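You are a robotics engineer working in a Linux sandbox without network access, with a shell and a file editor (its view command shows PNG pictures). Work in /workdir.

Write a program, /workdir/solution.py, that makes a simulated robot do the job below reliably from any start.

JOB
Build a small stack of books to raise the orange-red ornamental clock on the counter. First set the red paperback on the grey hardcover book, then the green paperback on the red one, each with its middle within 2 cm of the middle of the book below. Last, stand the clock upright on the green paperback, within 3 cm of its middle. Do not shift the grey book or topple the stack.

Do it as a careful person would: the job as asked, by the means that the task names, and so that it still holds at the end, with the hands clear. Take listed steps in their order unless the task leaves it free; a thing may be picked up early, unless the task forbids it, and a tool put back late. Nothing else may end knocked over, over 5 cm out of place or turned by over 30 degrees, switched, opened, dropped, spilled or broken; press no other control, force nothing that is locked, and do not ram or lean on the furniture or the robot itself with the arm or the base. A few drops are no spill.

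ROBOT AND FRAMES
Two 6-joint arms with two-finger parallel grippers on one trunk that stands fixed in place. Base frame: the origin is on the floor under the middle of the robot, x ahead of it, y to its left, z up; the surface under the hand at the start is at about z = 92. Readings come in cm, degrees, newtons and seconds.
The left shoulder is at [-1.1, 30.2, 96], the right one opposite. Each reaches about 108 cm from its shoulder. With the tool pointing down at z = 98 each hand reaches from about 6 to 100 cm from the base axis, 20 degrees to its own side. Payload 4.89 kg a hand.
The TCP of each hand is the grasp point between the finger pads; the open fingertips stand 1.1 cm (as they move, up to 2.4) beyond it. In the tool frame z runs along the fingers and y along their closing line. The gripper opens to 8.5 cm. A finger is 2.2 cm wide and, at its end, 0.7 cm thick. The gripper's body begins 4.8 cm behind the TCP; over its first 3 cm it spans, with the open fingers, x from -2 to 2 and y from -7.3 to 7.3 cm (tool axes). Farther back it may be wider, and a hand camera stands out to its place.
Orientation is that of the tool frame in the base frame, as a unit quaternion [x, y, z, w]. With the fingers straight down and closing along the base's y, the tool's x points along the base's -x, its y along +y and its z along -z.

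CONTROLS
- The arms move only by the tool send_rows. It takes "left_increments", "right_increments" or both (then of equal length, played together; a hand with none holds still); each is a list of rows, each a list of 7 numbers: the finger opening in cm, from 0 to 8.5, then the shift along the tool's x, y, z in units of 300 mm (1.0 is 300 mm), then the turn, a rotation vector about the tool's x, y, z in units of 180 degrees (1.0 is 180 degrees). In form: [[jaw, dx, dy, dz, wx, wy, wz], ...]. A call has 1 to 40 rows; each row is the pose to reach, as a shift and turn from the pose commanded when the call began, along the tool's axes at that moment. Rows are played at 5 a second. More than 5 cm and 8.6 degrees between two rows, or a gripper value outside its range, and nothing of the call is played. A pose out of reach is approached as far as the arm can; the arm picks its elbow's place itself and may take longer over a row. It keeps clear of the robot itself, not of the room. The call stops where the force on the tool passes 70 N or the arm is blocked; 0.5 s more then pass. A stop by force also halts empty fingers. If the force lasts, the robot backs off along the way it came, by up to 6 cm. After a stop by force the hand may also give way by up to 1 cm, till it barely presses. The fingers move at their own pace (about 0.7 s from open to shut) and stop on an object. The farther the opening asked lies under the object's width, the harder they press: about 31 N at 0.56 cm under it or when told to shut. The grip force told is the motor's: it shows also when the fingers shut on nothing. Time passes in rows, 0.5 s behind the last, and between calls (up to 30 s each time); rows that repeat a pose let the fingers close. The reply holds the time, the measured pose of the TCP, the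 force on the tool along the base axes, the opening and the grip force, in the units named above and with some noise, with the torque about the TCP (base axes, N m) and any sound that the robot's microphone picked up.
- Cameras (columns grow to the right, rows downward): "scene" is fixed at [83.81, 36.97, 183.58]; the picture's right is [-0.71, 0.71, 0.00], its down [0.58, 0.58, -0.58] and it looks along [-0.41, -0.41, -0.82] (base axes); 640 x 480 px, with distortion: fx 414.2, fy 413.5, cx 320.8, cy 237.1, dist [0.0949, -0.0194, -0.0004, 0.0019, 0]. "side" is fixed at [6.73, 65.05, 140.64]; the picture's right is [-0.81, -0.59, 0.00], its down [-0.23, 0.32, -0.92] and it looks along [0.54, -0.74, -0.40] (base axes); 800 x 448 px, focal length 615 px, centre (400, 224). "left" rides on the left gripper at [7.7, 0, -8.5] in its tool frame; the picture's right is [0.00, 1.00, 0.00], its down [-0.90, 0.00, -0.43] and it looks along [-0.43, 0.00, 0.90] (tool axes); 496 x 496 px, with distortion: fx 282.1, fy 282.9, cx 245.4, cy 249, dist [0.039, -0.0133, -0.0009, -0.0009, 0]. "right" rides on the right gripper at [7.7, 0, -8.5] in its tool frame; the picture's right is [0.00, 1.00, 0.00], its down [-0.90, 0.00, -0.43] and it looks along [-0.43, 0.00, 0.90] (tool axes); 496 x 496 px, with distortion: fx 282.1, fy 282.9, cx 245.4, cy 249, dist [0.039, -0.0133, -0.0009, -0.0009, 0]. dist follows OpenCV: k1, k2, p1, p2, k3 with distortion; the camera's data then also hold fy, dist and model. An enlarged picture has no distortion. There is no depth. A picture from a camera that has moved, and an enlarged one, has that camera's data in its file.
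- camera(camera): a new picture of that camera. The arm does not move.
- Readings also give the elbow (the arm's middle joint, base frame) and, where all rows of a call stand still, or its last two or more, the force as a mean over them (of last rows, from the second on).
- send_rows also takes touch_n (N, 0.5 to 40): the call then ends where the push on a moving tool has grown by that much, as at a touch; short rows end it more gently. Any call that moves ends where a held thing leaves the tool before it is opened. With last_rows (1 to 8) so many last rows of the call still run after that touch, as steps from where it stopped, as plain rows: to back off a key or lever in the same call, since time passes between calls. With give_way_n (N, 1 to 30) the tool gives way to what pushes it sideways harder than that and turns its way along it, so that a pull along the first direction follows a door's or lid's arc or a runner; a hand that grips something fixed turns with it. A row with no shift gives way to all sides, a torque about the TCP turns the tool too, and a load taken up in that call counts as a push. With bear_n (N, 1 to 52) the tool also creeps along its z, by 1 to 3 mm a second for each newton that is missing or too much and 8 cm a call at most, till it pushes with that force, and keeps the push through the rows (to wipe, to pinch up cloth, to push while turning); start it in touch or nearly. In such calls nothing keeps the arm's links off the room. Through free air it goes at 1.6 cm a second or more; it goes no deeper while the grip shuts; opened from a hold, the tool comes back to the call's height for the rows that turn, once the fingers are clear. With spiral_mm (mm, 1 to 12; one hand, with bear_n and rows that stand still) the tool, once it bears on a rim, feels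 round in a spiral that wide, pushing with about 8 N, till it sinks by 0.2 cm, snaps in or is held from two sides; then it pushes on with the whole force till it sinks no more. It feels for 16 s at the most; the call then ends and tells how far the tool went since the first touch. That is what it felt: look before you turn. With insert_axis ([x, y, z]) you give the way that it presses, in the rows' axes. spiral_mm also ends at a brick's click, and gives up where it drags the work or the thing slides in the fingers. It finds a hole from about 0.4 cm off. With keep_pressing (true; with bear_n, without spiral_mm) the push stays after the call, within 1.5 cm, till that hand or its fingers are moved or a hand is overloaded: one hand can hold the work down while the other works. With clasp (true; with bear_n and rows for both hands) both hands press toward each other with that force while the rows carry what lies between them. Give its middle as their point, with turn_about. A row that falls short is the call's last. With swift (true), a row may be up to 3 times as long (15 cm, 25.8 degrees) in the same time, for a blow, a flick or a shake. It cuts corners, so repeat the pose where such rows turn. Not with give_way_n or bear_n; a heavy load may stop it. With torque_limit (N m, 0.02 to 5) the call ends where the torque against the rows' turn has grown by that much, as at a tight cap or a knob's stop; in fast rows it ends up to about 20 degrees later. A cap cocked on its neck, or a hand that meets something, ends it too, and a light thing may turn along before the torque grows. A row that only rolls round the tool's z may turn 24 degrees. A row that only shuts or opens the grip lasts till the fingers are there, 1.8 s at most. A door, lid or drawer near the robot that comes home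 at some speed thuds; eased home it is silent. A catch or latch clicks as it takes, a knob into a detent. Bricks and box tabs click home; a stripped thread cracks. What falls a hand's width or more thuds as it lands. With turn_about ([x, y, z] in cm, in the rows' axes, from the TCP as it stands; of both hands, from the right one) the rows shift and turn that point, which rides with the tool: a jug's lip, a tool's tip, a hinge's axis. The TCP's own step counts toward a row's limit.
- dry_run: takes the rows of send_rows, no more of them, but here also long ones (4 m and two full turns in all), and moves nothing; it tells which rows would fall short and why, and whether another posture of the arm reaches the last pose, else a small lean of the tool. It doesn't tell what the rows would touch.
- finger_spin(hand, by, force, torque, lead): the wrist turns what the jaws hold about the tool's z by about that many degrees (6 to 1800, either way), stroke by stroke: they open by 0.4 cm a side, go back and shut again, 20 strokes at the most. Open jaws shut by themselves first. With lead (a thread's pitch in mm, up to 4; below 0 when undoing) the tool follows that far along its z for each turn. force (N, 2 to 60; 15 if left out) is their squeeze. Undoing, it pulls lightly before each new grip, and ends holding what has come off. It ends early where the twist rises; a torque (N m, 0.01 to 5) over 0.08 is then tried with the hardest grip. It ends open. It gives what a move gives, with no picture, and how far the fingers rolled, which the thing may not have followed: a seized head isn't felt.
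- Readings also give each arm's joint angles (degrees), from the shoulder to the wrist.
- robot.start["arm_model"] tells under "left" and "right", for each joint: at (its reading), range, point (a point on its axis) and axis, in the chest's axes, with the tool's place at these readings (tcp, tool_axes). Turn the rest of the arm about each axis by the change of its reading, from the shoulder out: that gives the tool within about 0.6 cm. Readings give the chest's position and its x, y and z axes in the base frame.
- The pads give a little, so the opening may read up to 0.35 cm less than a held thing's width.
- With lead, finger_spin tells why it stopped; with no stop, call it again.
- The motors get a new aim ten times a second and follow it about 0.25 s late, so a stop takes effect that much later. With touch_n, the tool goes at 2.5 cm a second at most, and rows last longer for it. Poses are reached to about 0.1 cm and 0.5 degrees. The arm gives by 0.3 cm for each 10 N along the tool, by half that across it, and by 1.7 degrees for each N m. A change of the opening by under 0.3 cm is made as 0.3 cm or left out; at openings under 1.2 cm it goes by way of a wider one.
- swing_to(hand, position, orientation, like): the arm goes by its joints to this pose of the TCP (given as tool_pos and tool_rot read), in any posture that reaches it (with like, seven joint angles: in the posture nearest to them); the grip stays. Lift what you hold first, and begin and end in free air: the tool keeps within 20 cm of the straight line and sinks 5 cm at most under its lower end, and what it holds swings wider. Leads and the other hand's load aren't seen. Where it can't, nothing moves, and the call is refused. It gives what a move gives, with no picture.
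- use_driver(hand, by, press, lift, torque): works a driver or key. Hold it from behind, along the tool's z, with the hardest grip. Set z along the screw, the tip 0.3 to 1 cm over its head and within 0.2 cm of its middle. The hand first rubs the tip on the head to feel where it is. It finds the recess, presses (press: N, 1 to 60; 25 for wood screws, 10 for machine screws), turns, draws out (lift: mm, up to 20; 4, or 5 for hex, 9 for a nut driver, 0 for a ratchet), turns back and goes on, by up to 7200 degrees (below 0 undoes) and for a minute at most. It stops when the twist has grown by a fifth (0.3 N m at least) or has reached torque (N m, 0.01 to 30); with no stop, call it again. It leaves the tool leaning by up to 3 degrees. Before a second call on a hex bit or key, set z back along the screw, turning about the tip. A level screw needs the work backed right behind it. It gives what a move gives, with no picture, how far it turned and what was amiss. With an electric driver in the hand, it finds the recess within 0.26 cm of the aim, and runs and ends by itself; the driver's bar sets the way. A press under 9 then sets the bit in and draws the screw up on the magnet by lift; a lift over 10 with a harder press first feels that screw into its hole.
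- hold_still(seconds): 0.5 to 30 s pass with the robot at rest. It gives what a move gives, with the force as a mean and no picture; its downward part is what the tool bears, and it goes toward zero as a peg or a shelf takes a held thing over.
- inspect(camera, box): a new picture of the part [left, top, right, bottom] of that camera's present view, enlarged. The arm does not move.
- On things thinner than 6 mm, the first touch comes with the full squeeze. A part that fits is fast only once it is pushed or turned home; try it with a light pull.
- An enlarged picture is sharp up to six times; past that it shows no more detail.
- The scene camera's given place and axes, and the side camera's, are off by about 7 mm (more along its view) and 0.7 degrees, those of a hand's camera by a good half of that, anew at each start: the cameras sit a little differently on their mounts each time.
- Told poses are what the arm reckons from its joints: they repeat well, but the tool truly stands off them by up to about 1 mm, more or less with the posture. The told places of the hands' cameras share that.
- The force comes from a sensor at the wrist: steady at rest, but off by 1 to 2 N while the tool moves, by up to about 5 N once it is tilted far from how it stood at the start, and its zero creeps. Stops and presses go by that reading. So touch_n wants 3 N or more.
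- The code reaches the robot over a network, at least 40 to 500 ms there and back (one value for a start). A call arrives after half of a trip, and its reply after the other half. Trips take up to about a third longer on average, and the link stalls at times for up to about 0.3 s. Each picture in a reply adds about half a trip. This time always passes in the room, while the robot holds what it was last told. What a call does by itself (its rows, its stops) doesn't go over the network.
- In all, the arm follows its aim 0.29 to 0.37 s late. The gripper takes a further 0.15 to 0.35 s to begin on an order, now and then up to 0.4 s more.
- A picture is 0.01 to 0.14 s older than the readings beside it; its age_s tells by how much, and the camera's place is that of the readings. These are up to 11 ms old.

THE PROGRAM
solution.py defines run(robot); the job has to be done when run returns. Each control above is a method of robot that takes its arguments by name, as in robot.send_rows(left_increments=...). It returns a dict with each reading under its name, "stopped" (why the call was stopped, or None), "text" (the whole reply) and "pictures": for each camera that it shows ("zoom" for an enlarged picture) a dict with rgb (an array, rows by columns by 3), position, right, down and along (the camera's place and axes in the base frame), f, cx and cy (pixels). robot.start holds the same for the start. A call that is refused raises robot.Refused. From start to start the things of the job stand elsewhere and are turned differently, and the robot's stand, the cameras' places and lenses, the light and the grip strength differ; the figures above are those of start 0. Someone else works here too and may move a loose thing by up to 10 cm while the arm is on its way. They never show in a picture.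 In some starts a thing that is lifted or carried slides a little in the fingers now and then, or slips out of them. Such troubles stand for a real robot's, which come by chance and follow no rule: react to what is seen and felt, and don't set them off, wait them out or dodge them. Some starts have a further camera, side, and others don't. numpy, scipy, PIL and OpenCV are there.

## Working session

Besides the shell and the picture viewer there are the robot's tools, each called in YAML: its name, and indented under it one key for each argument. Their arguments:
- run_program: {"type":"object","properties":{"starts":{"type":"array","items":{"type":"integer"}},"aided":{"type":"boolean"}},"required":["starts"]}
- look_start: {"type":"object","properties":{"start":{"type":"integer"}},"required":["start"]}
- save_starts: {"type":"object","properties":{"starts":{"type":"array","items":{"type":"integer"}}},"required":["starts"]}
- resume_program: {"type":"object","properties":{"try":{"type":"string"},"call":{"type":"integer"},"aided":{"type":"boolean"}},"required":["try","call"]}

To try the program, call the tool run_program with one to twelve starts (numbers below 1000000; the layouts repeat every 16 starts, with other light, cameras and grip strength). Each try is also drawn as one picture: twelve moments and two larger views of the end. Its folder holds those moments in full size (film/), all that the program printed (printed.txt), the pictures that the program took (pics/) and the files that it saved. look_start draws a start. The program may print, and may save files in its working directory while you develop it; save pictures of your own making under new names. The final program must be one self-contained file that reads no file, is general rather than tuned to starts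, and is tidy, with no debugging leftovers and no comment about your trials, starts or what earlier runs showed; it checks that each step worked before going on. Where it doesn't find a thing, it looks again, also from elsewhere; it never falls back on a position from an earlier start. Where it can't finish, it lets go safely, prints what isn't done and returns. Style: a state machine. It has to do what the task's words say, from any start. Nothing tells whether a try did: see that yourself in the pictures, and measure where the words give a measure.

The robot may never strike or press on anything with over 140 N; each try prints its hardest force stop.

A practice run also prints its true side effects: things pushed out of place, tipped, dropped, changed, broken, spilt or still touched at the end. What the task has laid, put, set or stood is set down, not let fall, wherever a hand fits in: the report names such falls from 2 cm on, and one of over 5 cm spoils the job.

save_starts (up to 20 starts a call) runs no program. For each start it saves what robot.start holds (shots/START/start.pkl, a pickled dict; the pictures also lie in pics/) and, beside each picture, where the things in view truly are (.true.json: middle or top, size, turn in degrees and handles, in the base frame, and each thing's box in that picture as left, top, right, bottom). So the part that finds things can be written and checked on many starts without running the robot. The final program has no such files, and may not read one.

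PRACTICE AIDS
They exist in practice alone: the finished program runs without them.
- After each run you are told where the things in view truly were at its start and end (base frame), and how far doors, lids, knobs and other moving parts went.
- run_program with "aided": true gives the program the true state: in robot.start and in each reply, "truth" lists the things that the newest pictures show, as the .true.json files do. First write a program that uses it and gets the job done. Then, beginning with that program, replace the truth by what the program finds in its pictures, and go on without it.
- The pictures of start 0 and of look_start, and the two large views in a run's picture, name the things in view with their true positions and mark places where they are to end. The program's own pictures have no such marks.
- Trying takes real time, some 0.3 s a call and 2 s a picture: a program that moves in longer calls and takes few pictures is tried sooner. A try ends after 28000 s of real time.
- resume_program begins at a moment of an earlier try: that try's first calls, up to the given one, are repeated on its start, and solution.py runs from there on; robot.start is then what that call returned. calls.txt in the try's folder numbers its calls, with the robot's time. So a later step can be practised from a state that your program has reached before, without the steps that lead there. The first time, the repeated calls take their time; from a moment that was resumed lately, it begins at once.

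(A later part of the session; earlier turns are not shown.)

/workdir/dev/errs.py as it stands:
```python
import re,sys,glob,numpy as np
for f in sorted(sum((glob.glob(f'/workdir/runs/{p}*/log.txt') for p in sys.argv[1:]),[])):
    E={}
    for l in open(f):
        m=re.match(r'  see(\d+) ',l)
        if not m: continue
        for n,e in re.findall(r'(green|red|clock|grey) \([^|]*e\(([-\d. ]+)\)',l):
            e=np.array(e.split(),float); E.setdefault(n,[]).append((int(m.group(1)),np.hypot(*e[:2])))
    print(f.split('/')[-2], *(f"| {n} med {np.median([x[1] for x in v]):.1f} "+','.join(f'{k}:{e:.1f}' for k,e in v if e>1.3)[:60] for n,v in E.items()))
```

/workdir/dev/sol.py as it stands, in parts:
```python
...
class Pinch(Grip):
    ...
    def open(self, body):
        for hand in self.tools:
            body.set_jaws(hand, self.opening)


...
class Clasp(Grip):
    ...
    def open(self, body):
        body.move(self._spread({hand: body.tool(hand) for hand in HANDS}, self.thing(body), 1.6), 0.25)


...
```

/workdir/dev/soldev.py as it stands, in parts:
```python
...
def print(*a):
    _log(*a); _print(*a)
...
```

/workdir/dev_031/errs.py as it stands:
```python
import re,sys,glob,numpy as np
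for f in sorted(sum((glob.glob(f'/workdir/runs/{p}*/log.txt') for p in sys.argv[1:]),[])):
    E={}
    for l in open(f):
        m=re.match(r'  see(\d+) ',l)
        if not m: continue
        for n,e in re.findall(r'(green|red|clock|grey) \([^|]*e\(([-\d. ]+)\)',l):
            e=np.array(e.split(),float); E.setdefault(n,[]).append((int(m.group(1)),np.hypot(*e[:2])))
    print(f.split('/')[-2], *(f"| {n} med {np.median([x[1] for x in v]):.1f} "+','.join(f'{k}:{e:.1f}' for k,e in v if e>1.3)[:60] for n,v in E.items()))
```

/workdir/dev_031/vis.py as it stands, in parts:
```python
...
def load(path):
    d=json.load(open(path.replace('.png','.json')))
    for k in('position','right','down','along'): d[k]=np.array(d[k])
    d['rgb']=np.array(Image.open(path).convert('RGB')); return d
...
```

```bash
cd /workdir/dev; python3 errs.py 032; cat > story.py <<'EOF'
import re,sys,glob,pickle,numpy as np
for f in sorted(sum((glob.glob(f'/workdir/runs/{p}*/log.txt') for p in sys.argv[1:]),[])):
    out=[];prev={};d=f.rsplit('/',1)[0]
    for l in open(f):
        m=re.match(r'   plan \S+ (\w+) (\w+) (\w+)',l)
        if m: out.append(f'{m[1]}>{m[2]}:{m[3][0]}')
        if re.match(r'(GRASP|RELEASE|SLIDE) ',l): out.append(l[0].lower() if l[0]!='R' else 'rel')
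        if re.match(r'[A-Z_]+: ',l): out.append('!'+l[:40].strip())
        m=re.match(r'  see(\d+) ',l)
        if m:
            st=pickle.load(open(f'{d}/see{m[1]}.pkl','rb'))
            for n,t in st['truth'].items():
                c=np.array(t['centre'])
                if n in prev and n!=st['held'] and prev[n][1]!=n and np.linalg.norm(c-prev[n][0])>0.8: out.append(f'[{n} moved {np.linalg.norm(c-prev[n][0]):.1f}@{m[1]}]')
                prev[n]=(c,st['held'])
    print(d.split('/')[-1],*out)
EOF
python3 story.py 032; grep -n -B8 -A22 'CARRY: ' ../runs/032_start42/log.txt | sed 's/green ([^|]*| //; s/red ([^|]*| //; s/| grey.*//' | cut -c1-200 | grep -v '[A-Z] clock$'
```

```text
032_start32 | green med 0.3  | red med 0.3  | clock med 0.3  | grey med 0.1 
032_start33 | green med 0.6  | red med 0.4  | clock med 0.3  | grey med 0.4 
032_start34 | green med 0.1  | red med 0.3  | clock med 0.3  | grey med 0.1 
032_start35 | green med 0.2  | red med 0.4  | clock med 0.5  | grey med 0.3 
032_start36 | green med 0.3  | red med 0.1  | clock med 0.5  | grey med 0.2 
032_start37 | green med 0.6  | red med 0.8  | clock med 1.2 11:1.3,12:1.3,13:1.3,14:1.3,15:1.3,16:1.3,17:1.3,18:1.3,19:1 | grey med 0.7 1:1.4,2:1.3
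032_start39 | green med 0.4  | red med 0.8  | clock med 0.5  | grey med 0.5 
032_start40 | green med 0.3  | red med 0.2 8:3.4 | clock med 0.5  | grey med 0.2 
032_start41 | green med 0.3  | red med 0.2  | clock med 0.1  | grey med 0.3 
032_start42 | green med 0.2  | red med 0.3  | clock med 0.4  | grey med 0.2 
032_start43 | green med 0.6  | red med 0.1  | clock med 0.3  | grey med 0.2 
032_start44 | green med 0.2  | red med 0.1  | clock med 0.6  | grey med 0.3 0:1.5
032_start32 red>grey:P g rel green>red:C g [red moved 3.1@8] rel red>grey:C g rel green>red:C g rel clock>green:P g rel
032_start33 red>grey:P g rel green>red:C g [red moved 3.0@8] rel red>grey:C g rel green>red:C g rel clock>green:P g rel
032_start34 red>grey:P g rel green>red:C g rel clock>green:P g rel
032_start35 red>grey:P g rel green>red:C g rel clock>green:P g rel
032_start36 red>grey:P g rel green>red:C [green moved 5.1@7] green>red:C g rel clock>green:P g rel
032_start37 red>grey:P g rel green>red:C g [red moved 3.0@8] rel red>grey:C g rel green>red:C g rel clock>green:P g rel
032_start39 red>grey:P g rel green>red:C g !GRASP: the fingers met something on thei [green moved 6.6@8] green>red:C g rel clock>green:P g rel
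032_start40 red>grey:P g rel green>red:C g [red moved 3.1@8] rel green>None:C g rel red>grey:C g rel green>red:C g rel clock>green:P g rel
032_start41 red>grey:P g rel green>red:C g rel clock>green:P g rel
032_start42 red>grey:P g rel green>red:C g rel clock>green:P g !CARRY: carrying the clock was stopped: s [clock moved 3.3@12] clock>green:P g rel
032_start43 red>grey:P g rel green>red:C g rel clock>green:P g rel
032_start44 red>grey:P g rel green>red:C g !GRASP: the fingers met something on thei [green moved 8.9@8] green>red:C g rel clock>green:P g rel
76-  #76 t145.8 rows 17 r[76.26, -37.56, 115.38] F[-0.1, -0.3, 0.1] w7.84  
77-  see11 #80 1.8s clock (76.3 -37.7 101.3) s0 q0.80/245 d0.59 e(-0.3 -0.0 0.0) 
79-  #81 t149.8 rows 1 r[76.32, -37.68, 115.37] F[-0.4, -0.1, 0.2] w7.84  
80-  #82 t154.2 rows 18 r[76.28, -37.73, 106.43] F[0.0, -0.7, 1.0] w7.84  
81-  #83 t156.3 rows 3 r[76.31, -37.67, 106.45] F[0.3, -1.6, 0.7] w5.62  
83-  #84 t159.1 rows 22 r[72.62, -32.54, 109.45] F[0.3, -3.1, 0.3] w4.29 stopped in row 8 (right hand): the held thing left the tool; the commanded pose is now the measured one 
84:CARRY: carrying the clock was stopped: stopped in row 8 (right hand): the held thing left the tool; the commanded pose is now the measured one
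86-  #85 t160.4 rows 23 r[72.63, -32.55, 109.45] F[1.1, -1.6, 0.8] w4.29 stopped in row 3 (right hand): the force on the tool changed by as much as was asked; the commanded pose now l 
87-  #86 t162.5 rows 3 r[72.64, -32.55, 109.44] F[0.9, -1.2, -0.1] w7.81  
88-  #87 t165.0 rows 8 r[72.66, -32.54, 116.48] F[-0.2, -0.7, -0.1] w7.81  
89-  see12 #91 4.6s clock (73.5 -36.4 101.3) s0 q0.78/291 d0.62 e(-0.2 -0.2 0.0) 
91-  #92 t174.8 rows 16 r[50.14, -20.66, 116.72] F[0.3, -0.2, 0.0] w8.47  
93-  see13 #96 2.1s clock (73.5 -36.4 101.3) s0 q0.77/179 d1.49 e(-0.2 -0.2 0.0) 
95-   plan 0.3s clock green Pinch ['right'] cost 0.0 (47, 1) [-0.  0. -1.]
97-  #97 t182.2 rows 15 r[73.4, -36.5, 115.46] F[-0.7, -0.5, 0.2] w7.81  
98-  see14 #101 1.8s clock (73.4 -36.4 101.3) s0 q0.78/245 d0.63 e(-0.3 -0.2 0.0) 
100-  #102 t186.5 rows 1 r[73.46, -36.38, 115.36] F[-0.4, -0.9, 0.3] w7.81  
101-  #103 t191.0 rows 18 r[73.45, -36.35, 106.39] F[-0.1, -0.6, 0.7] w7.81  
102-  #104 t193.8 rows 3 r[73.41, -36.32, 106.36] F[-0.4, -2.4, 0.5] w5.62  
104-  #105 t199.1 rows 21 r[60.53, -16.31, 114.34] F[-0.2, -1.1, -3.4] w5.59  
105-  see15 #109 5.0s clock (60.4 -16.4 109.1) s1 q0.67/202 d0.53 e(-0.1 -0.3 -0.1) 
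106-     in hand [ 5.3  0.1 -0. ] [-1.    0.01 -0.01]
```

```bash
cd /workdir/dev; ls; wc -l p*.py sol.py; cat mk.sh
```

```text
base.py
bench.py
data.py
draw.py
e1.py
e2.py
e3.py
e4.py
e5.py
ed.py
errs.py
exp1.py
exp_head.py
lay.py
mk.sh
mock.py
mont.py
p1_geom.py
p2_arm.py
p3_vision.py
p4_scene.py
p5_robot.py
p6_grips.py
p7_job.py
replay.py
short.py
sol.py
soldev.py
story.py
t1.py
t10.py
t11.py
t12.py
t2.py
t6.py
t7.py
t8.py
t9.py
t_clock.py
t_grey.py
t_h2.py
t_held.py
t_one.py
t_start.py
t_vis.py
t_way.py
tail_dev.py
vis.py
x1.py
x2.py
x3.py
x4.py
   147 p1_geom.py
   113 p2_arm.py
   409 p3_vision.py
   195 p4_scene.py
   202 p5_robot.py
   314 p6_grips.py
   380 p7_job.py
  1760 sol.py
  3520 total
#!/bin/sh
cd /workdir/dev
cat p1_geom.py p2_arm.py p3_vision.py p4_scene.py p5_robot.py p6_grips.py p7_job.py > sol.py
cat sol.py tail_dev.py > soldev.py
if [ "$1" = final ]; then cp sol.py ../solution.py; else cp soldev.py ../solution.py; fi
```

```bash
cd /workdir/dev; cat p1*.py p2*.py p3*.py
```

```text
"""Stack the red and the green paperback on the grey hardcover and stand the clock on top.

Lengths are in cm and angles in degrees; a pose is a 4x4 matrix in the base frame.

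The things are found by fitting their outlines to the pictures.  A standing book and the clock
are taken by their thickness with one hand; a lying book is wider than the jaws, so both hands
clasp it.  A state machine looks at the scene after every step and chooses the first step that
is not done yet, which also makes up for things that were moved or have slipped.
"""
import enum
import itertools
import math

import cv2
import numpy as np
from scipy.spatial.transform import Rotation

HANDS = ("left", "right")
AHEAD, LEFT, UP = np.eye(3)
COUNTER = 92.0
LOWER_TOPS = (COUNTER - 4, COUNTER - 8, COUNTER - 12)
OPEN = 8.5
CARRY_GAP = 2.0
CAMERA_PLACE = np.array([7.7, 0.0, -8.5])
CAMERA_AXES = np.column_stack([[0, 1, 0], [-0.90158, 0, -0.43261], [-0.43261, 0, 0.90158]])


# ------------------------------------------------------------------------------------ geometry

def unit(v):
    v = np.asarray(v, float)
    return v / np.maximum(np.linalg.norm(v, axis=-1, keepdims=True), 1e-9)


def level(v):
    """The horizontal part of a vector."""
    return np.asarray(v, float) * [1, 1, 0]


def sin(degrees):
    return np.sin(np.radians(degrees))


def cos(degrees):
    return np.cos(np.radians(degrees))


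def angle(a, b):
    return math.degrees(math.acos(np.clip(unit(a) @ unit(b), -1, 1)))


def turn(axis, degrees):
    return Rotation.from_rotvec(unit(axis) * math.radians(degrees)).as_matrix()


def axes(z, y):
    """The rotation whose z axis is z and whose y axis is nearest to y."""
    z = unit(z)
    y = unit(y - z * (y @ z))
    return np.column_stack([np.cross(y, z), y, z])


def pose(place, rotation):
    result = np.eye(4)
    result[:3, :3] = rotation
    result[:3, 3] = place
    return result


def moved(start, shift):
    return pose(start[:3, 3] + shift, start[:3, :3])


def turned(start, rotation, about):
    return pose(about + rotation @ (start[:3, 3] - about), rotation @ start[:3, :3])


def to_base(frame, points):
    return points @ frame[:3, :3].T + frame[:3, 3]


def to_frame(frame, points):
    return (points - frame[:3, 3]) @ frame[:3, :3]


def apart(a, b):
    """Distance and angle between two poses."""
    trace = np.sum(a[:3, :3] * b[:3, :3])
    return (float(np.linalg.norm(a[:3, 3] - b[:3, 3])),
            math.degrees(math.acos(np.clip((trace - 1) / 2, -1, 1))))


def near(a, b):
    distance, rotation = apart(a, b)
    return distance < 1.5 and rotation < 5


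def between(a, b, count):
    """Evenly spaced poses from a to b, without a."""
    share = np.arange(1, count + 1)[:, None] / count
    vector = Rotation.from_matrix(a[:3, :3].T @ b[:3, :3]).as_rotvec()
    poses = np.tile(np.eye(4), (count, 1, 1))
    poses[:, :3, :3] = a[:3, :3] @ Rotation.from_rotvec(share * vector).as_matrix()
    poses[:, :3, 3] = a[:3, 3] + share * (b[:3, 3] - a[:3, 3])
    return poses


def line(waypoints, step=2.0, swing=5.0):
    """Poses along straight lines through the waypoints, without the first one."""
    parts = []
    for a, b in zip(waypoints, waypoints[1:]):
        distance, rotation = apart(a, b)
        parts.append(between(a, b, max(1, math.ceil(distance / step), math.ceil(rotation / swing))))
    return np.concatenate(parts)


def lines(starts, goals, step=2.0):
    """Straight paths of equal length for one or both hands."""
    gaps = [apart(starts[hand], goal) for hand, goal in goals.items()]
    count = max(1, *(math.ceil(max(distance / step, rotation / 5)) for distance, rotation in gaps))
    return {hand: between(starts[hand], goal, count) for hand, goal in goals.items()}


def ball_gaps(a, b):
    """For each row, the least gap between two sets of balls given as (centres, radii)."""
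    squares = (np.sum(a[0] ** 2, -1)[:, :, None] + np.sum(b[0] ** 2, -1)[:, None]
               - 2 * a[0] @ b[0].transpose(0, 2, 1))
    return (np.sqrt(np.maximum(squares, 0)) - a[1][:, None] - b[1]).min((1, 2))


def box_distance(frame, half, points):
    """Signed distance of points from a box."""
    beyond = np.abs(to_frame(frame, points)) - half
    return np.linalg.norm(np.maximum(beyond, 0), axis=-1) + np.minimum(beyond.max(-1), 0)


def fingertip(opening):
    """How far the fingertips stand beyond the TCP."""
    return float(np.interp(opening, [0, 3, 5, 6.5, OPEN], [2.4, 2.35, 2.1, 1.8, 1.1]))


def camera_pose(eye, target, roll):
    """The tool pose at which its camera looks from eye at target, rolled about that line."""
    along = unit(target - eye)
    right = turn(along, roll) @ unit(np.cross(along, UP))
    rotation = np.column_stack([right, np.cross(along, right), along]) @ CAMERA_AXES.T
    return pose(eye - rotation @ CAMERA_PLACE, rotation)


# ---------------------------------------------------------------------------------------- arms

class Arm:
    """Kinematics of one arm (elbow up, wrist down) and its body as a set of balls."""

    TURNING = [0, 1, 3, 4, 5, 6]
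    WRIST, FORE, UPPER = 21, 32, 41  # the first ball of each of these parts

    def __init__(self, hand, start):
        model = start["arm_model"][hand]
        points = np.array(model["point"]) + start["chest position"]
        tcp = np.array(model["tcp"]) + start["chest position"]
        joint_axes = np.array(model["axis"])
        self.side = 1.0 if hand == "left" else -1.0
        self.limits = np.array(model["range"], float)[self.TURNING]
        self.base = points[0]
        inward = -self.side * joint_axes[1]
        self.shoulder = (points[1] - self.base) @ inward
        self.elbow = (points[3] - self.base) @ inward
        self.offset = (points[5] - self.base) @ inward
        self.upper = np.linalg.norm(np.cross(points[3] - points[1], inward))
        self.fore = np.linalg.norm(np.cross(points[4] - points[3], inward))
        self.wrist = abs((points[6] - points[5]) @ joint_axes[5])
        self.tool = abs((tcp - points[5]) @ joint_axes[6])

    def _plane(self, heading):
        zero = np.zeros_like(heading)
        out = np.stack([cos(heading), sin(heading), zero], -1)
        return out, self.side * np.stack([sin(heading), -cos(heading), zero], -1)

    def _chain(self, joints):
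        q = [joints[:, [i]] for i in range(6)]
        out, inward = self._plane(-self.side * joints[:, 0])
        elbow = self.base + self.upper * (sin(q[1]) * out + cos(q[1]) * UP)
        wrist = elbow + self.fore * (sin(q[1] + q[2]) * out + cos(q[1] + q[2]) * UP)
        pitch = q[1] + q[2] - q[3]
        link = cos(pitch) * out - sin(pitch) * UP
        z = -(cos(pitch) * UP + sin(pitch) * out) * sin(q[4]) + inward * cos(q[4])
        x = -link * cos(q[5]) + self.side * np.cross(z, link) * sin(q[5])
        tool = np.tile(np.eye(4), (len(joints), 1, 1))
        tool[:, :3, :3] = np.stack([x, np.cross(z, x), z], -1)
        tool[:, :3, 3] = wrist + self.offset * inward + self.wrist * link + self.tool * z
        return inward, elbow, wrist, link, tool

    def poses(self, joints):
        return self._chain(np.atleast_2d(joints))[-1]

    def joints(self, poses):
        """Joint angles for tool poses; nan where a pose is not comfortably in reach."""
        poses = np.asarray(poses).reshape(-1, 4, 4)
        x, z = poses[:, :3, 0], poses[:, :3, 2]
        centre = poses[:, :3, 3] - self.tool * z - self.base
        with np.errstate(invalid="ignore"):
            aside = np.arcsin(self.offset / np.hypot(centre[:, 0], centre[:, 1]))
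            heading = np.degrees(np.arctan2(centre[:, 1], centre[:, 0]) + self.side * aside)
            out, inward = self._plane(heading)
            yaw = np.degrees(np.arccos(np.sum(z * inward, -1)))
            pitch = np.degrees(np.arctan2(-np.sum(z * out, -1), -z[:, 2]))
            link = cos(pitch)[:, None] * out - sin(pitch)[:, None] * UP
            wrist = centre - self.wrist * link
            far, high = np.sum(wrist * out, -1), wrist[:, 2]
            elbow = np.degrees(np.arccos((far ** 2 + high ** 2 - self.upper ** 2 - self.fore ** 2)
                                         / (2 * self.upper * self.fore)))
            lean = np.degrees(np.arctan2(far, high) - np.arctan2(
                self.fore * sin(elbow), self.upper + self.fore * cos(elbow)))
            roll = np.degrees(np.arctan2(self.side * np.sum(x * np.cross(z, link), -1),
                                         -np.sum(x * link, -1)))
            joints = np.stack([-self.side * heading, lean, elbow, lean + elbow - pitch, yaw, roll], -1)
            fine = (np.all((joints > self.limits[:, 0] + 4) & (joints < self.limits[:, 1] - 4), -1)
                    & (elbow > 14) & (np.abs(yaw - 90) < 68) & (np.degrees(aside) < 50))
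        joints[~fine] = np.nan
        return joints

    def follow(self, poses):
        """Joint angles along a path, or None if the arm cannot follow it in one sweep."""
        joints = self.joints(poses)
        if np.isnan(joints).any() or (len(joints) > 1 and np.abs(np.diff(joints, axis=0)).max() > 30):
            return None
        return joints

    @staticmethod
    def gripper(opening):
        """Balls (x, y, z, radius) in the tool frame; the first twelve are the fingers."""
        tip, pad = fingertip(opening), opening / 2
        balls = [(x, s * (pad + 0.35), tip - back, 0.55)
                 for s in (-1, 1) for x in (-0.55, 0.55) for back in (0.55, 1.7, 2.9)]
        for s in (-1, 1):
            balls += [(0, s * (pad + 1.5), tip - 5.3, 1.7), (0, s * (4.3 + 0.13 * opening), -7.5, 1.9)]
        return np.array(balls + [(0, 0, -7.4, 2.6), (0, 0, -11, 4.0), (-3, 0, -10, 2.4),
                                 (8.2, 0, -9.6, 2.2), (5.5, 0, -11.5, 2.0)])

    def balls(self, joints, opening):
        """Centres (pose, ball, 3) and radii of the body: the gripper first, the shoulder last."""
        inward, elbow, wrist, link, tool = self._chain(np.atleast_2d(joints))
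        gripper = self.gripper(opening)
        centres = [np.einsum("nij,bj->nbi", tool[:, :3, :3], gripper[:, :3]) + tool[:, None, :3, 3]]
        radii = [gripper[:, 3]]
        bend = wrist + self.offset * inward
        head = bend + self.wrist * link
        shoulder = self.base + self.shoulder * inward
        limbs = [(head + 10 * tool[:, :3, 2], head - 2 * tool[:, :3, 2], 4.2, 4),
                 (head, bend - link, 4.2, 3),
                 (bend, wrist - inward, 4.3, 4),
                 (wrist + self.elbow * inward, elbow + self.elbow * inward, 4.2, 9),
                 (elbow + 3 * inward, elbow + (self.shoulder + 1) * inward, 6.0, 3),
                 (elbow + self.shoulder * inward, shoulder, 5.5, 8),
                 (shoulder, self.base + 0 * inward, 6.3, 3)]
        for a, b, radius, count in limbs:
            centres.append(a[:, None] + np.linspace(0, 1, count)[:, None] * (b - a)[:, None])
            radii.append(np.full(count, radius))
        return np.concatenate(centres, 1), np.concatenate(radii)


# -------------------------------------------------------------------------------------- shapes

class Shape:
    """A slab: x runs along its height, y along its width and z through its thickness."""

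    def __init__(self, size, tint, faces, spacing, tiers=None):
        """tiers: height and width of the boxes on its foot that enclose it, if not just one."""
        self.half = np.array(size) / 2
        self.boxes = [np.array([height, width, size[2]]) / 2 for height, width in tiers or [size[:2]]]
        self.tint = tint
        self.faces = [np.array(corners, float) for corners, _ in faces]
        self.tinted = np.array([tinted for _, tinted in faces])
        spans = np.array([np.cross(f, np.roll(f, -1, 0)).sum(0) / 2 for f in self.faces])
        self.areas, self.normals = np.linalg.norm(spans, axis=1), unit(spans)
        self.middles = np.array([f.mean(0) for f in self.faces])
        self.vertices = np.concatenate(self.faces)
        self.ends = np.cumsum([0] + [len(f) for f in self.faces])
        self.corners = self.half * np.array(list(itertools.product((-1, 1), repeat=3)))
        lattice = np.array(list(itertools.product(*(np.linspace(-1, 1, 2 + int(h / 1.3)) for h in self.half))))
        self.shell = self.half * lattice[np.abs(lattice).max(1) == 1]
        points, runs, owners = [], [], []
        for index, face in enumerate(self.faces):
            for a, b in zip(face, np.roll(face, -1, 0)):
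                count = max(1, round(np.linalg.norm(b - a) / spacing))
                points += [a + (b - a) * (i + 0.5) / count for i in range(count)]
                runs += [(b - a) / count] * count
                owners += [index] * count
        self.points, self.runs, self.owners = np.array(points), np.array(runs), np.array(owners)
        self.on_face = self.points + 0.6 * unit(np.cross(self.normals[owners], self.runs))
        self.on_next_face = self.points - 0.6 * self.normals[owners]

    def distance(self, frame, points):
        """Signed distance of points from the shape."""
        return np.min([box_distance(moved(frame, (box[0] - self.half[0]) * frame[:3, 0]), box, points)
                       for box in self.boxes], 0)

    def bottom(self, frame):
        return to_base(frame, self.corners)[:, 2].min()

    def top(self, frame):
        return to_base(frame, self.corners)[:, 2].max()


def prism(outline, back, front):
    """Front, back and side faces over a counter-clockwise outline."""
    sides = [[(*a, back), (*b, back), (*b, front), (*a, front)]
             for a, b in zip(outline, outline[1:] + outline[:1])]
    return [[(*p, front) for p in outline], [(*p, back) for p in outline[::-1]]] + sides


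def book_shape(size, tint):
    """The covers, the spine (at -y) and the tail (at -x) carry the tint, the other edges do not."""
    x, y, z = np.array(size) / 2
    faces = prism([(-x, -y), (x, -y), (x, y), (-x, y)], -z, z)
    return Shape(size, tint, [(f, bool(tint) and i not in (3, 4)) for i, f in enumerate(faces)], 1.8 if tint else 2.6)


def clock_shape():
    """The scalloped case with its white dial, which faces +z."""
    side = [(17.3, 1.3), (17.0, 2.4), (15.5, 3.5), (14.6, 4.7), (13.1, 5.0), (12.0, 5.8), (10.9, 5.4),
            (9.8, 5.8), (8.5, 5.0), (7.1, 4.8), (6.4, 3.8), (4.7, 3.9), (4.0, 6.0), (1.8, 5.4),
            (0.0, 6.0), (0.0, 3.2), (0.8, 1.9)]
    outline = [(18.2, 0.0)] + side + [(height, -width) for height, width in side[::-1]]
    faces = prism([(height - 9.3, width) for height, width in outline], -2.0, 1.9)
    dial = [(1.65 + 3.6 * cos(a), 3.6 * sin(a), 2.2) for a in range(0, 360, 20)]
    return Shape((18.6, 12.6, 4.8), "orange", [(f, True) for f in faces] + [(dial, False)], 2.2,
                 [(12.8, 12.6), (15.2, 10.0), (17.0, 7.0), (18.6, 3.6)])


SHAPES = {"green": book_shape((17.5, 11.0, 3.0), "green"),
          "red": book_shape((17.5, 11.0, 3.4), "red"),
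          "clock": clock_shape(),
          "grey": book_shape((23.5, 16.0, 3.2), None)}


# -------------------------------------------------------------------------------------- seeing
< truncated lines 339-396 >
...ints)
        rays = points - self.place
        seen = np.all((pixels > 3) & (pixels < self.size - 4), -1) & (rays @ self.axes[:, 2] > 2)
        length = np.linalg.norm(rays, axis=1, keepdims=True)
        along = (rays / length) @ self.balls.T
        miss = np.sum(self.balls ** 2, 1) - along ** 2
        seen &= ~np.any((along > 0) & (along < length + 0.5) & (miss < (self.radii + 0.35) ** 2), 1)
        return seen & ~self.hidden(points, others, 0.8)

    def hidden(self, points, others, depth):
        """Which points lie at least depth behind the surface of one of the other things."""
        rays, result = points - self.place, np.zeros(len(points), bool)
        for name, frame in others.items():
            origin, local = to_frame(frame, self.place), rays @ frame[:3, :3] + 1e-9
            a, b = (-SHAPES[name].half - origin) / local, (SHAPES[name].half - origin) / local
            enter, leave = np.minimum(a, b).max(1), np.maximum(a, b).min(1)
            result |= (enter < leave) & (enter > 0) & (enter < 1 - depth / np.linalg.norm(rays, axis=1))
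        return result


def sample(image, pixels):
    flat = pixels.reshape(len(pixels), -1, 2).astype(np.float32)
    values = cv2.remap(image, flat[..., 0], flat[..., 1], cv2.INTER_LINEAR, borderMode=cv2.BORDER_REPLICATE)
    return values.reshape(pixels.shape[:-1] + image.shape[2:])


def outline(shape, frame, view, others):
    """Where a view should show edges of a shape.

    Gives their points, pixels, runs and normals in the picture, and whether each is a border
    of the tint; the normal then points out of the tinted area.
    """
    eye = to_frame(frame, view.place)
    facing = np.sum(shape.normals * (eye - shape.middles), 1) > 0
    vertices = view.project(to_base(frame, shape.vertices))
    origin = np.maximum(vertices.min(0), 0) - 5
    extent = np.minimum(vertices.max(0), view.size) + 5 - origin
    if extent.min() < 12:
        return None
    labels = np.zeros((2 * extent[::-1]).astype(int), np.uint8)
    drawn = np.round(32 * (vertices - origin)).astype(np.int32)
    for i in np.flatnonzero(facing):
        cv2.fillPoly(labels, [drawn[shape.ends[i]:shape.ends[i + 1]]], 1 if shape.tinted[i] else int(i) + 2, shift=4)
    chosen = facing[shape.owners]
    points = to_base(frame, shape.points[chosen])
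    pixels = view.project(points)
    runs = view.project(points + shape.runs[chosen] @ frame[:3, :3].T / 2) - pixels
    normals = unit(runs[:, ::-1] * [1, -1])
    sides = []
    for step in (-1.5, 1.5):
        cell = np.clip(np.round(2 * (pixels + step * normals - origin)).astype(int), 0,
                       np.array(labels.shape[::-1]) - 1)
        sides.append(labels[cell[:, 1], cell[:, 0]])
    border = (sides[0] == 1) != (sides[1] == 1)
    normals[sides[1] == 1] *= -1
    beside = to_base(frame, np.concatenate([shape.on_face[chosen], shape.on_next_face[chosen]]))
    face_hidden, next_hidden = np.split(view.hidden(beside, others, -0.05), 2)
    border &= shape.tinted[shape.owners[chosen]] | ~next_hidden
    keep = (sides[0] != sides[1]) & (np.linalg.norm(runs, axis=1) > 0.5) & view.sees(points, others) & ~face_hidden
    if keep.sum() < 4:
        return None
    return points[keep], pixels[keep], runs[keep], normals[keep], border[keep]


def edge_strength(shape, view, pixels, runs, normals, border, steps):
    """Strength, from 0 to 1, of the expected kind of edge at each step along the normals."""
    along = np.linspace(-0.8, 0.8, 5)[:, None] * runs[:, None, None]
    middle = pixels[:, None, None] + steps[:, None, None] * normals[:, None, None] + along
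    across = max(1.0, steps[1] - steps[0]) * normals[:, None, None]
    change = sample(view.tones, middle + across) - sample(view.tones, middle - across)
    contrast = np.linalg.norm(change.mean(2), axis=-1)
    strength = contrast / (contrast + 0.06)
    if shape.tint:
        tint = view.tints[shape.tint]
        fall = (sample(tint, middle - across) - sample(tint, middle + across)).mean(2)
        strength = np.where(border[:, None], np.maximum(fall, 0) / (np.abs(fall) + 0.25), strength)
    return strength


def find_edges(shape, view, edges, shift, reach):
    """Offset in pixels and strength of the best edge within reach pixels of each expected one."""
    _, pixels, runs, normals, border = edges
    steps = np.linspace(-reach, reach, 2 * min(math.ceil(reach), 14) + 1)
    strength = edge_strength(shape, view, pixels + shift, runs, normals, border, steps)
    inner = strength[:, 1:-1]
    peaks = inner * (inner >= strength[:, :-2]) * (inner >= strength[:, 2:])
    best = np.argmax(peaks * np.exp(-0.7 * (steps[1:-1] / reach) ** 2), 1)
    rows = np.arange(len(best))
    before, at, after = (strength[rows, best + i] for i in range(3))
    nudge = np.clip((after - before) / np.maximum(2 * (2 * at - before - after), 1e-6), -0.5, 0.5)
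    return steps[best + 1] + nudge * (steps[1] - steps[0]), peaks[rows, best]


class Fit:
    """A shape's pose fitted to the edges in some views, and how well it agrees with them."""

    RESTING = (50, 50, 1e-3, 1e-3, 1e-3, 200)
    STILL = (0.3, 0.3, 1e-3, 1e-3, 1e-3, 2)
    FREE = (50, 50, 20, 40, 40, 200)
    HELD = (2, 2, 0.1, 1, 1, 15)
    LOOSE = (3, 3, 0.2, 8, 8, 20)

    def __init__(self, name, frame, views, others, reach=2.5, freedom=RESTING, joint=None):
        """freedom: how far, in cm and degrees, the pose may move along and about the axes of joint."""
        self.shape, self.frame, self.views, self.others = SHAPES[name], frame, views, others
        self.joint = pose(frame[:3, 3], np.eye(3)) if joint is None else joint
        self.spread = np.array(freedom, float) * np.repeat([1, math.pi / 180], 3)
        self.change, self.doubt = np.zeros(6 + 2 * len(views)), 10.0
        while reach > 0.5:
            self._improve(reach)
            reach *= 0.65
        self._improve(0.5)
        self._improve(0.4)
        self._judge()

    def _edges(self):
        for i, view in enumerate(self.views):
            edges = outline(self.shape, self.frame, view, self.others)
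            if edges:
                yield slice(6 + 2 * i, 8 + 2 * i), view, view.scale(self.frame[:3, 3]), edges

    def _improve(self, reach):
        """One robust least-squares step on the pose and on a small shift of each picture."""
        middle, basis = self.frame[:3, 3], self.joint[:3, :3]
        pivot = to_base(self.joint, self.change[:3])
        prior = np.concatenate([self.spread] + [[view.doubt(middle)] * 2 for view in self.views]) ** -2
        slopes, offsets, weights, widths = [], [], [], []
        for shift, view, scale, edges in self._edges():
            points, pixels, _, normals, border = edges
            span = max(3.0, scale * math.hypot(reach, view.doubt(middle) * min(reach, 2.0)))
            offset, strength = find_edges(self.shape, view, edges, scale * self.change[shift], span)
            push = np.stack([np.sum((view.project(points + 0.01 * a) - pixels) * normals, 1) * 100
                             for a in np.eye(3)], 1)
            slope = np.zeros((len(points), len(prior)))
            slope[:, :3] = push @ basis
            slope[:, 3:6] = np.cross(points - pivot, push) @ basis
            slope[:, shift] = scale * normals
            noise = math.hypot(1.0, 0.12 * scale)
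            trust = np.where(border | (self.shape.tint is None), 1.0, 0.4 if reach < 1.2 else 0.05)
            slopes.append(slope)
            offsets.append(offset)
            weights.append(trust * strength ** 2 / noise ** 2)
            widths.append(np.full(len(points), max(noise, 0.3 * span)))
        if not slopes:
            return
        slopes, offsets, weights, widths = map(np.concatenate, (slopes, offsets, weights, widths))
        weight = weights
        for _ in range(4):
            spread = np.linalg.inv(slopes.T @ (weight[:, None] * slopes) + np.diag(prior))
            step = spread @ (slopes.T @ (weight * offsets) - prior * self.change)
            weight = weights / (1 + ((offsets - slopes @ step) / widths) ** 2) ** 2
        self.change += step
        self.doubt = math.sqrt(spread[0, 0] + spread[1, 1])
        rotation = Rotation.from_rotvec(basis @ step[3:6]).as_matrix()
        self.frame = moved(turned(self.frame, rotation, pivot), basis @ step[:3])

    def _judge(self):
        """seen: the length of outline in view; quality and merit: how much of it the pictures bear out."""
        hits = self.seen = 0.0
        for shift, view, scale, edges in self._edges():
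            _, pixels, runs, normals, border = edges
            slack = math.hypot(1.2, 0.15 * scale)
            offset, strength = find_edges(self.shape, view, edges, scale * self.change[shift], 3 * slack)
            found = np.clip(strength / 0.45, 0, 1) * np.exp(-0.5 * (offset / slack) ** 4)
            if self.shape.tint:
                inside = pixels + scale * self.change[shift] - 2 * slack * normals
                found *= np.where(border, np.clip(2.5 * sample(view.tints[self.shape.tint], inside[:, None])[:, 0], 0, 1), 1)
            length = 2 * np.linalg.norm(runs, axis=1) / scale
            length *= np.where(border | (self.shape.tint is None), 1.0, 0.25)
            astray = np.linalg.norm(self.change[shift]) / view.doubt(self.frame[:3, 3])
            hits += found @ length / (1 + (astray / 4) ** 6)
            self.seen += length.sum()
        self.quality = hits / (self.seen + 4)
        self.merit = hits / (self.seen + 30)
        self.score = 2 * hits - self.seen
        self.doubt /= max(self.quality, 0.1) ** 2


def resting_poses(name):
    """The ways a thing can rest on a level top, at the origin."""
    ways = [axes(AHEAD, -LEFT)] + [turn(AHEAD, roll) for roll in (0, 90, 180, 270)]
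    return [pose(UP * (np.abs(way[2]) @ SHAPES[name].half), way) for way in ways]


def blobs(view, tint):
    """Ray and solid angle of each patch of a tint, largest first."""
    mask = cv2.morphologyEx((view.tints[tint] > 0.7).astype(np.uint8), cv2.MORPH_OPEN, np.ones((3, 3)))
    count, _, stats, middles = cv2.connectedComponentsWithStats(mask)
    order = sorted(range(1, count), key=lambda i: -stats[i, cv2.CC_STAT_AREA])[:6]
    return [(view.ray(middles[i]), stats[i, cv2.CC_STAT_AREA] / view.focal.prod()) for i in order]


def rough_match(shape, frame, view, others):
    """How well a shape covers a patch of its tint in one view, without fitting."""
    edges = outline(shape, frame, view, others)
    if not edges:
        return 0.0
    _, pixels, runs, normals, border = edges
    scale = view.scale(frame[:3, 3])
    probes = pixels[:, None] + scale * np.array([-1.2, -0.5, 0.7, 1.6])[:, None] * normals[:, None]
    length = border * 2 * np.linalg.norm(runs, axis=1) / scale
    return float(length @ (sample(view.tints[shape.tint], probes) @ [0.5, 0.5, -0.5, -0.5]) / (length.sum() + 10))


def tinted_guesses(name, views, others, floor, count=7):
    """The poses on a top at the height floor that best explain the patches of a thing's tint."""
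    shape, guesses = SHAPES[name], []
    ways = [turned(way, turn(UP, yaw), way[:3, 3]) for way in resting_poses(name) for yaw in range(0, 360, 20)]
    for view in views:
        for ray, size in blobs(view, shape.tint):
            distance = (floor + 5 - view.place[2]) / min(ray[2], -1e-3)
            spot = view.place + distance * ray
            if not (12 < size * distance ** 2 < 700 and 10 < spot[0] < 120 and abs(spot[1]) < 130):
                continue
            tried = []
            for way in ways:
                shown = shape.areas * shape.tinted * np.maximum(-(shape.normals @ way[:3, :3].T) @ ray, 0)
                if not 0.5 < shown.sum() / (size * distance ** 2) < 3:
                    continue
                middle = to_base(way, shown @ shape.middles / shown.sum()) + floor * UP
                frame = moved(way, floor * UP + view.place + ray * (middle[2] - view.place[2]) / ray[2] - middle)
                tried.append((rough_match(shape, frame, view, others), frame))
            tried.sort(key=lambda guess: -guess[0])
            guesses += [(match + np.mean([rough_match(shape, frame, v, others) for v in views]), frame)
                        for match, frame in tried[:8]]
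    chosen = []
    for _, frame in sorted(guesses, key=lambda guess: -guess[0]):
        if all(d > 4 or a > 25 for d, a in (apart(frame, other) for other in chosen)):
            chosen.append(frame)
    return chosen[:count]


def plain_guesses(name, views, others, floor, count=5):
    """The poses of a lying book whose top rectangle shows best in the pictures, seen from above."""
    half, cell = SHAPES[name].half, 0.5
    xs, ys = np.arange(5, 125, cell), np.arange(-80, 80, cell)
    grid = np.stack(np.broadcast_arrays(xs[:, None], ys, floor + 2 * half[2]), -1)
    layers = []
    for view in views:
        coarse = grid[::2, ::2]
        seen = view.sees(coarse.reshape(-1, 3), others).reshape(coarse.shape[:2])
        seen = cv2.erode(cv2.resize(seen.astype(np.float32), grid.shape[1::-1]), np.ones((5, 5)))
        top = cv2.GaussianBlur(sample(view.tones[..., 0].copy(), view.project(grid)), (0, 0), 0.7)
        layers.append((np.gradient(top), seen))
    cover = sum(seen for _, seen in layers)
    yaws, ridges = np.arange(0, 180, 5), []
    for yaw in yaws:
        kernel = np.zeros((11, 11), np.float32)
        for t in np.linspace(-5, 5, 21):
            kernel[round(5 + t * cos(yaw)), round(5 + t * sin(yaw))] += 1 / 21
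        total = 0.1
        for (dx, dy), seen in layers:
            contrast = np.abs(cv2.filter2D((dy * cos(yaw) - dx * sin(yaw)).astype(np.float32), -1, kernel))
            total = total + seen * cv2.dilate(contrast / (contrast + 0.025), np.ones((3, 3)))
        ridges.append(total / (cover + 0.5))
    pad, scores = 40, []

    def stripe(ridge, along, across, length, offset):
        cells = np.round((np.linspace(-1, 1, 9)[:, None] * length * along + offset * across) / cell).astype(int) + pad
        return np.mean([ridge[i:i + len(xs) - 2 * pad, j:j + len(ys) - 2 * pad] for i, j in cells], 0)

    for i, yaw in enumerate(yaws):
        u, v = np.array([cos(yaw), sin(yaw)]), np.array([-sin(yaw), cos(yaw)])
        sides = [stripe(ridge, a, b, length - 2, sign * offset) - stripe(ridge, a, b, length - 4, sign * (offset - 4))
                 for ridge, a, b, length, offset in ((ridges[i], u, v, half[0], half[1]),
                                                     (ridges[(i + 18) % 36], v, u, half[1], half[0]))
                 for sign in (-1, 1)]
        scores.append(np.mean(sides, 0) + 0.7 * np.min(sides, 0))
    scores, guesses = np.array(scores), []
    for _ in range(count):
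        k, i, j = np.unravel_index(np.argmax(scores), scores.shape)
        guesses.append(pose([xs[i + pad], ys[j + pad], floor + half[2]], turn(UP, yaws[k])))
        scores[:, max(i - 3, 0):i + 4, max(j - 3, 0):j + 4] = -1
    return guesses
```

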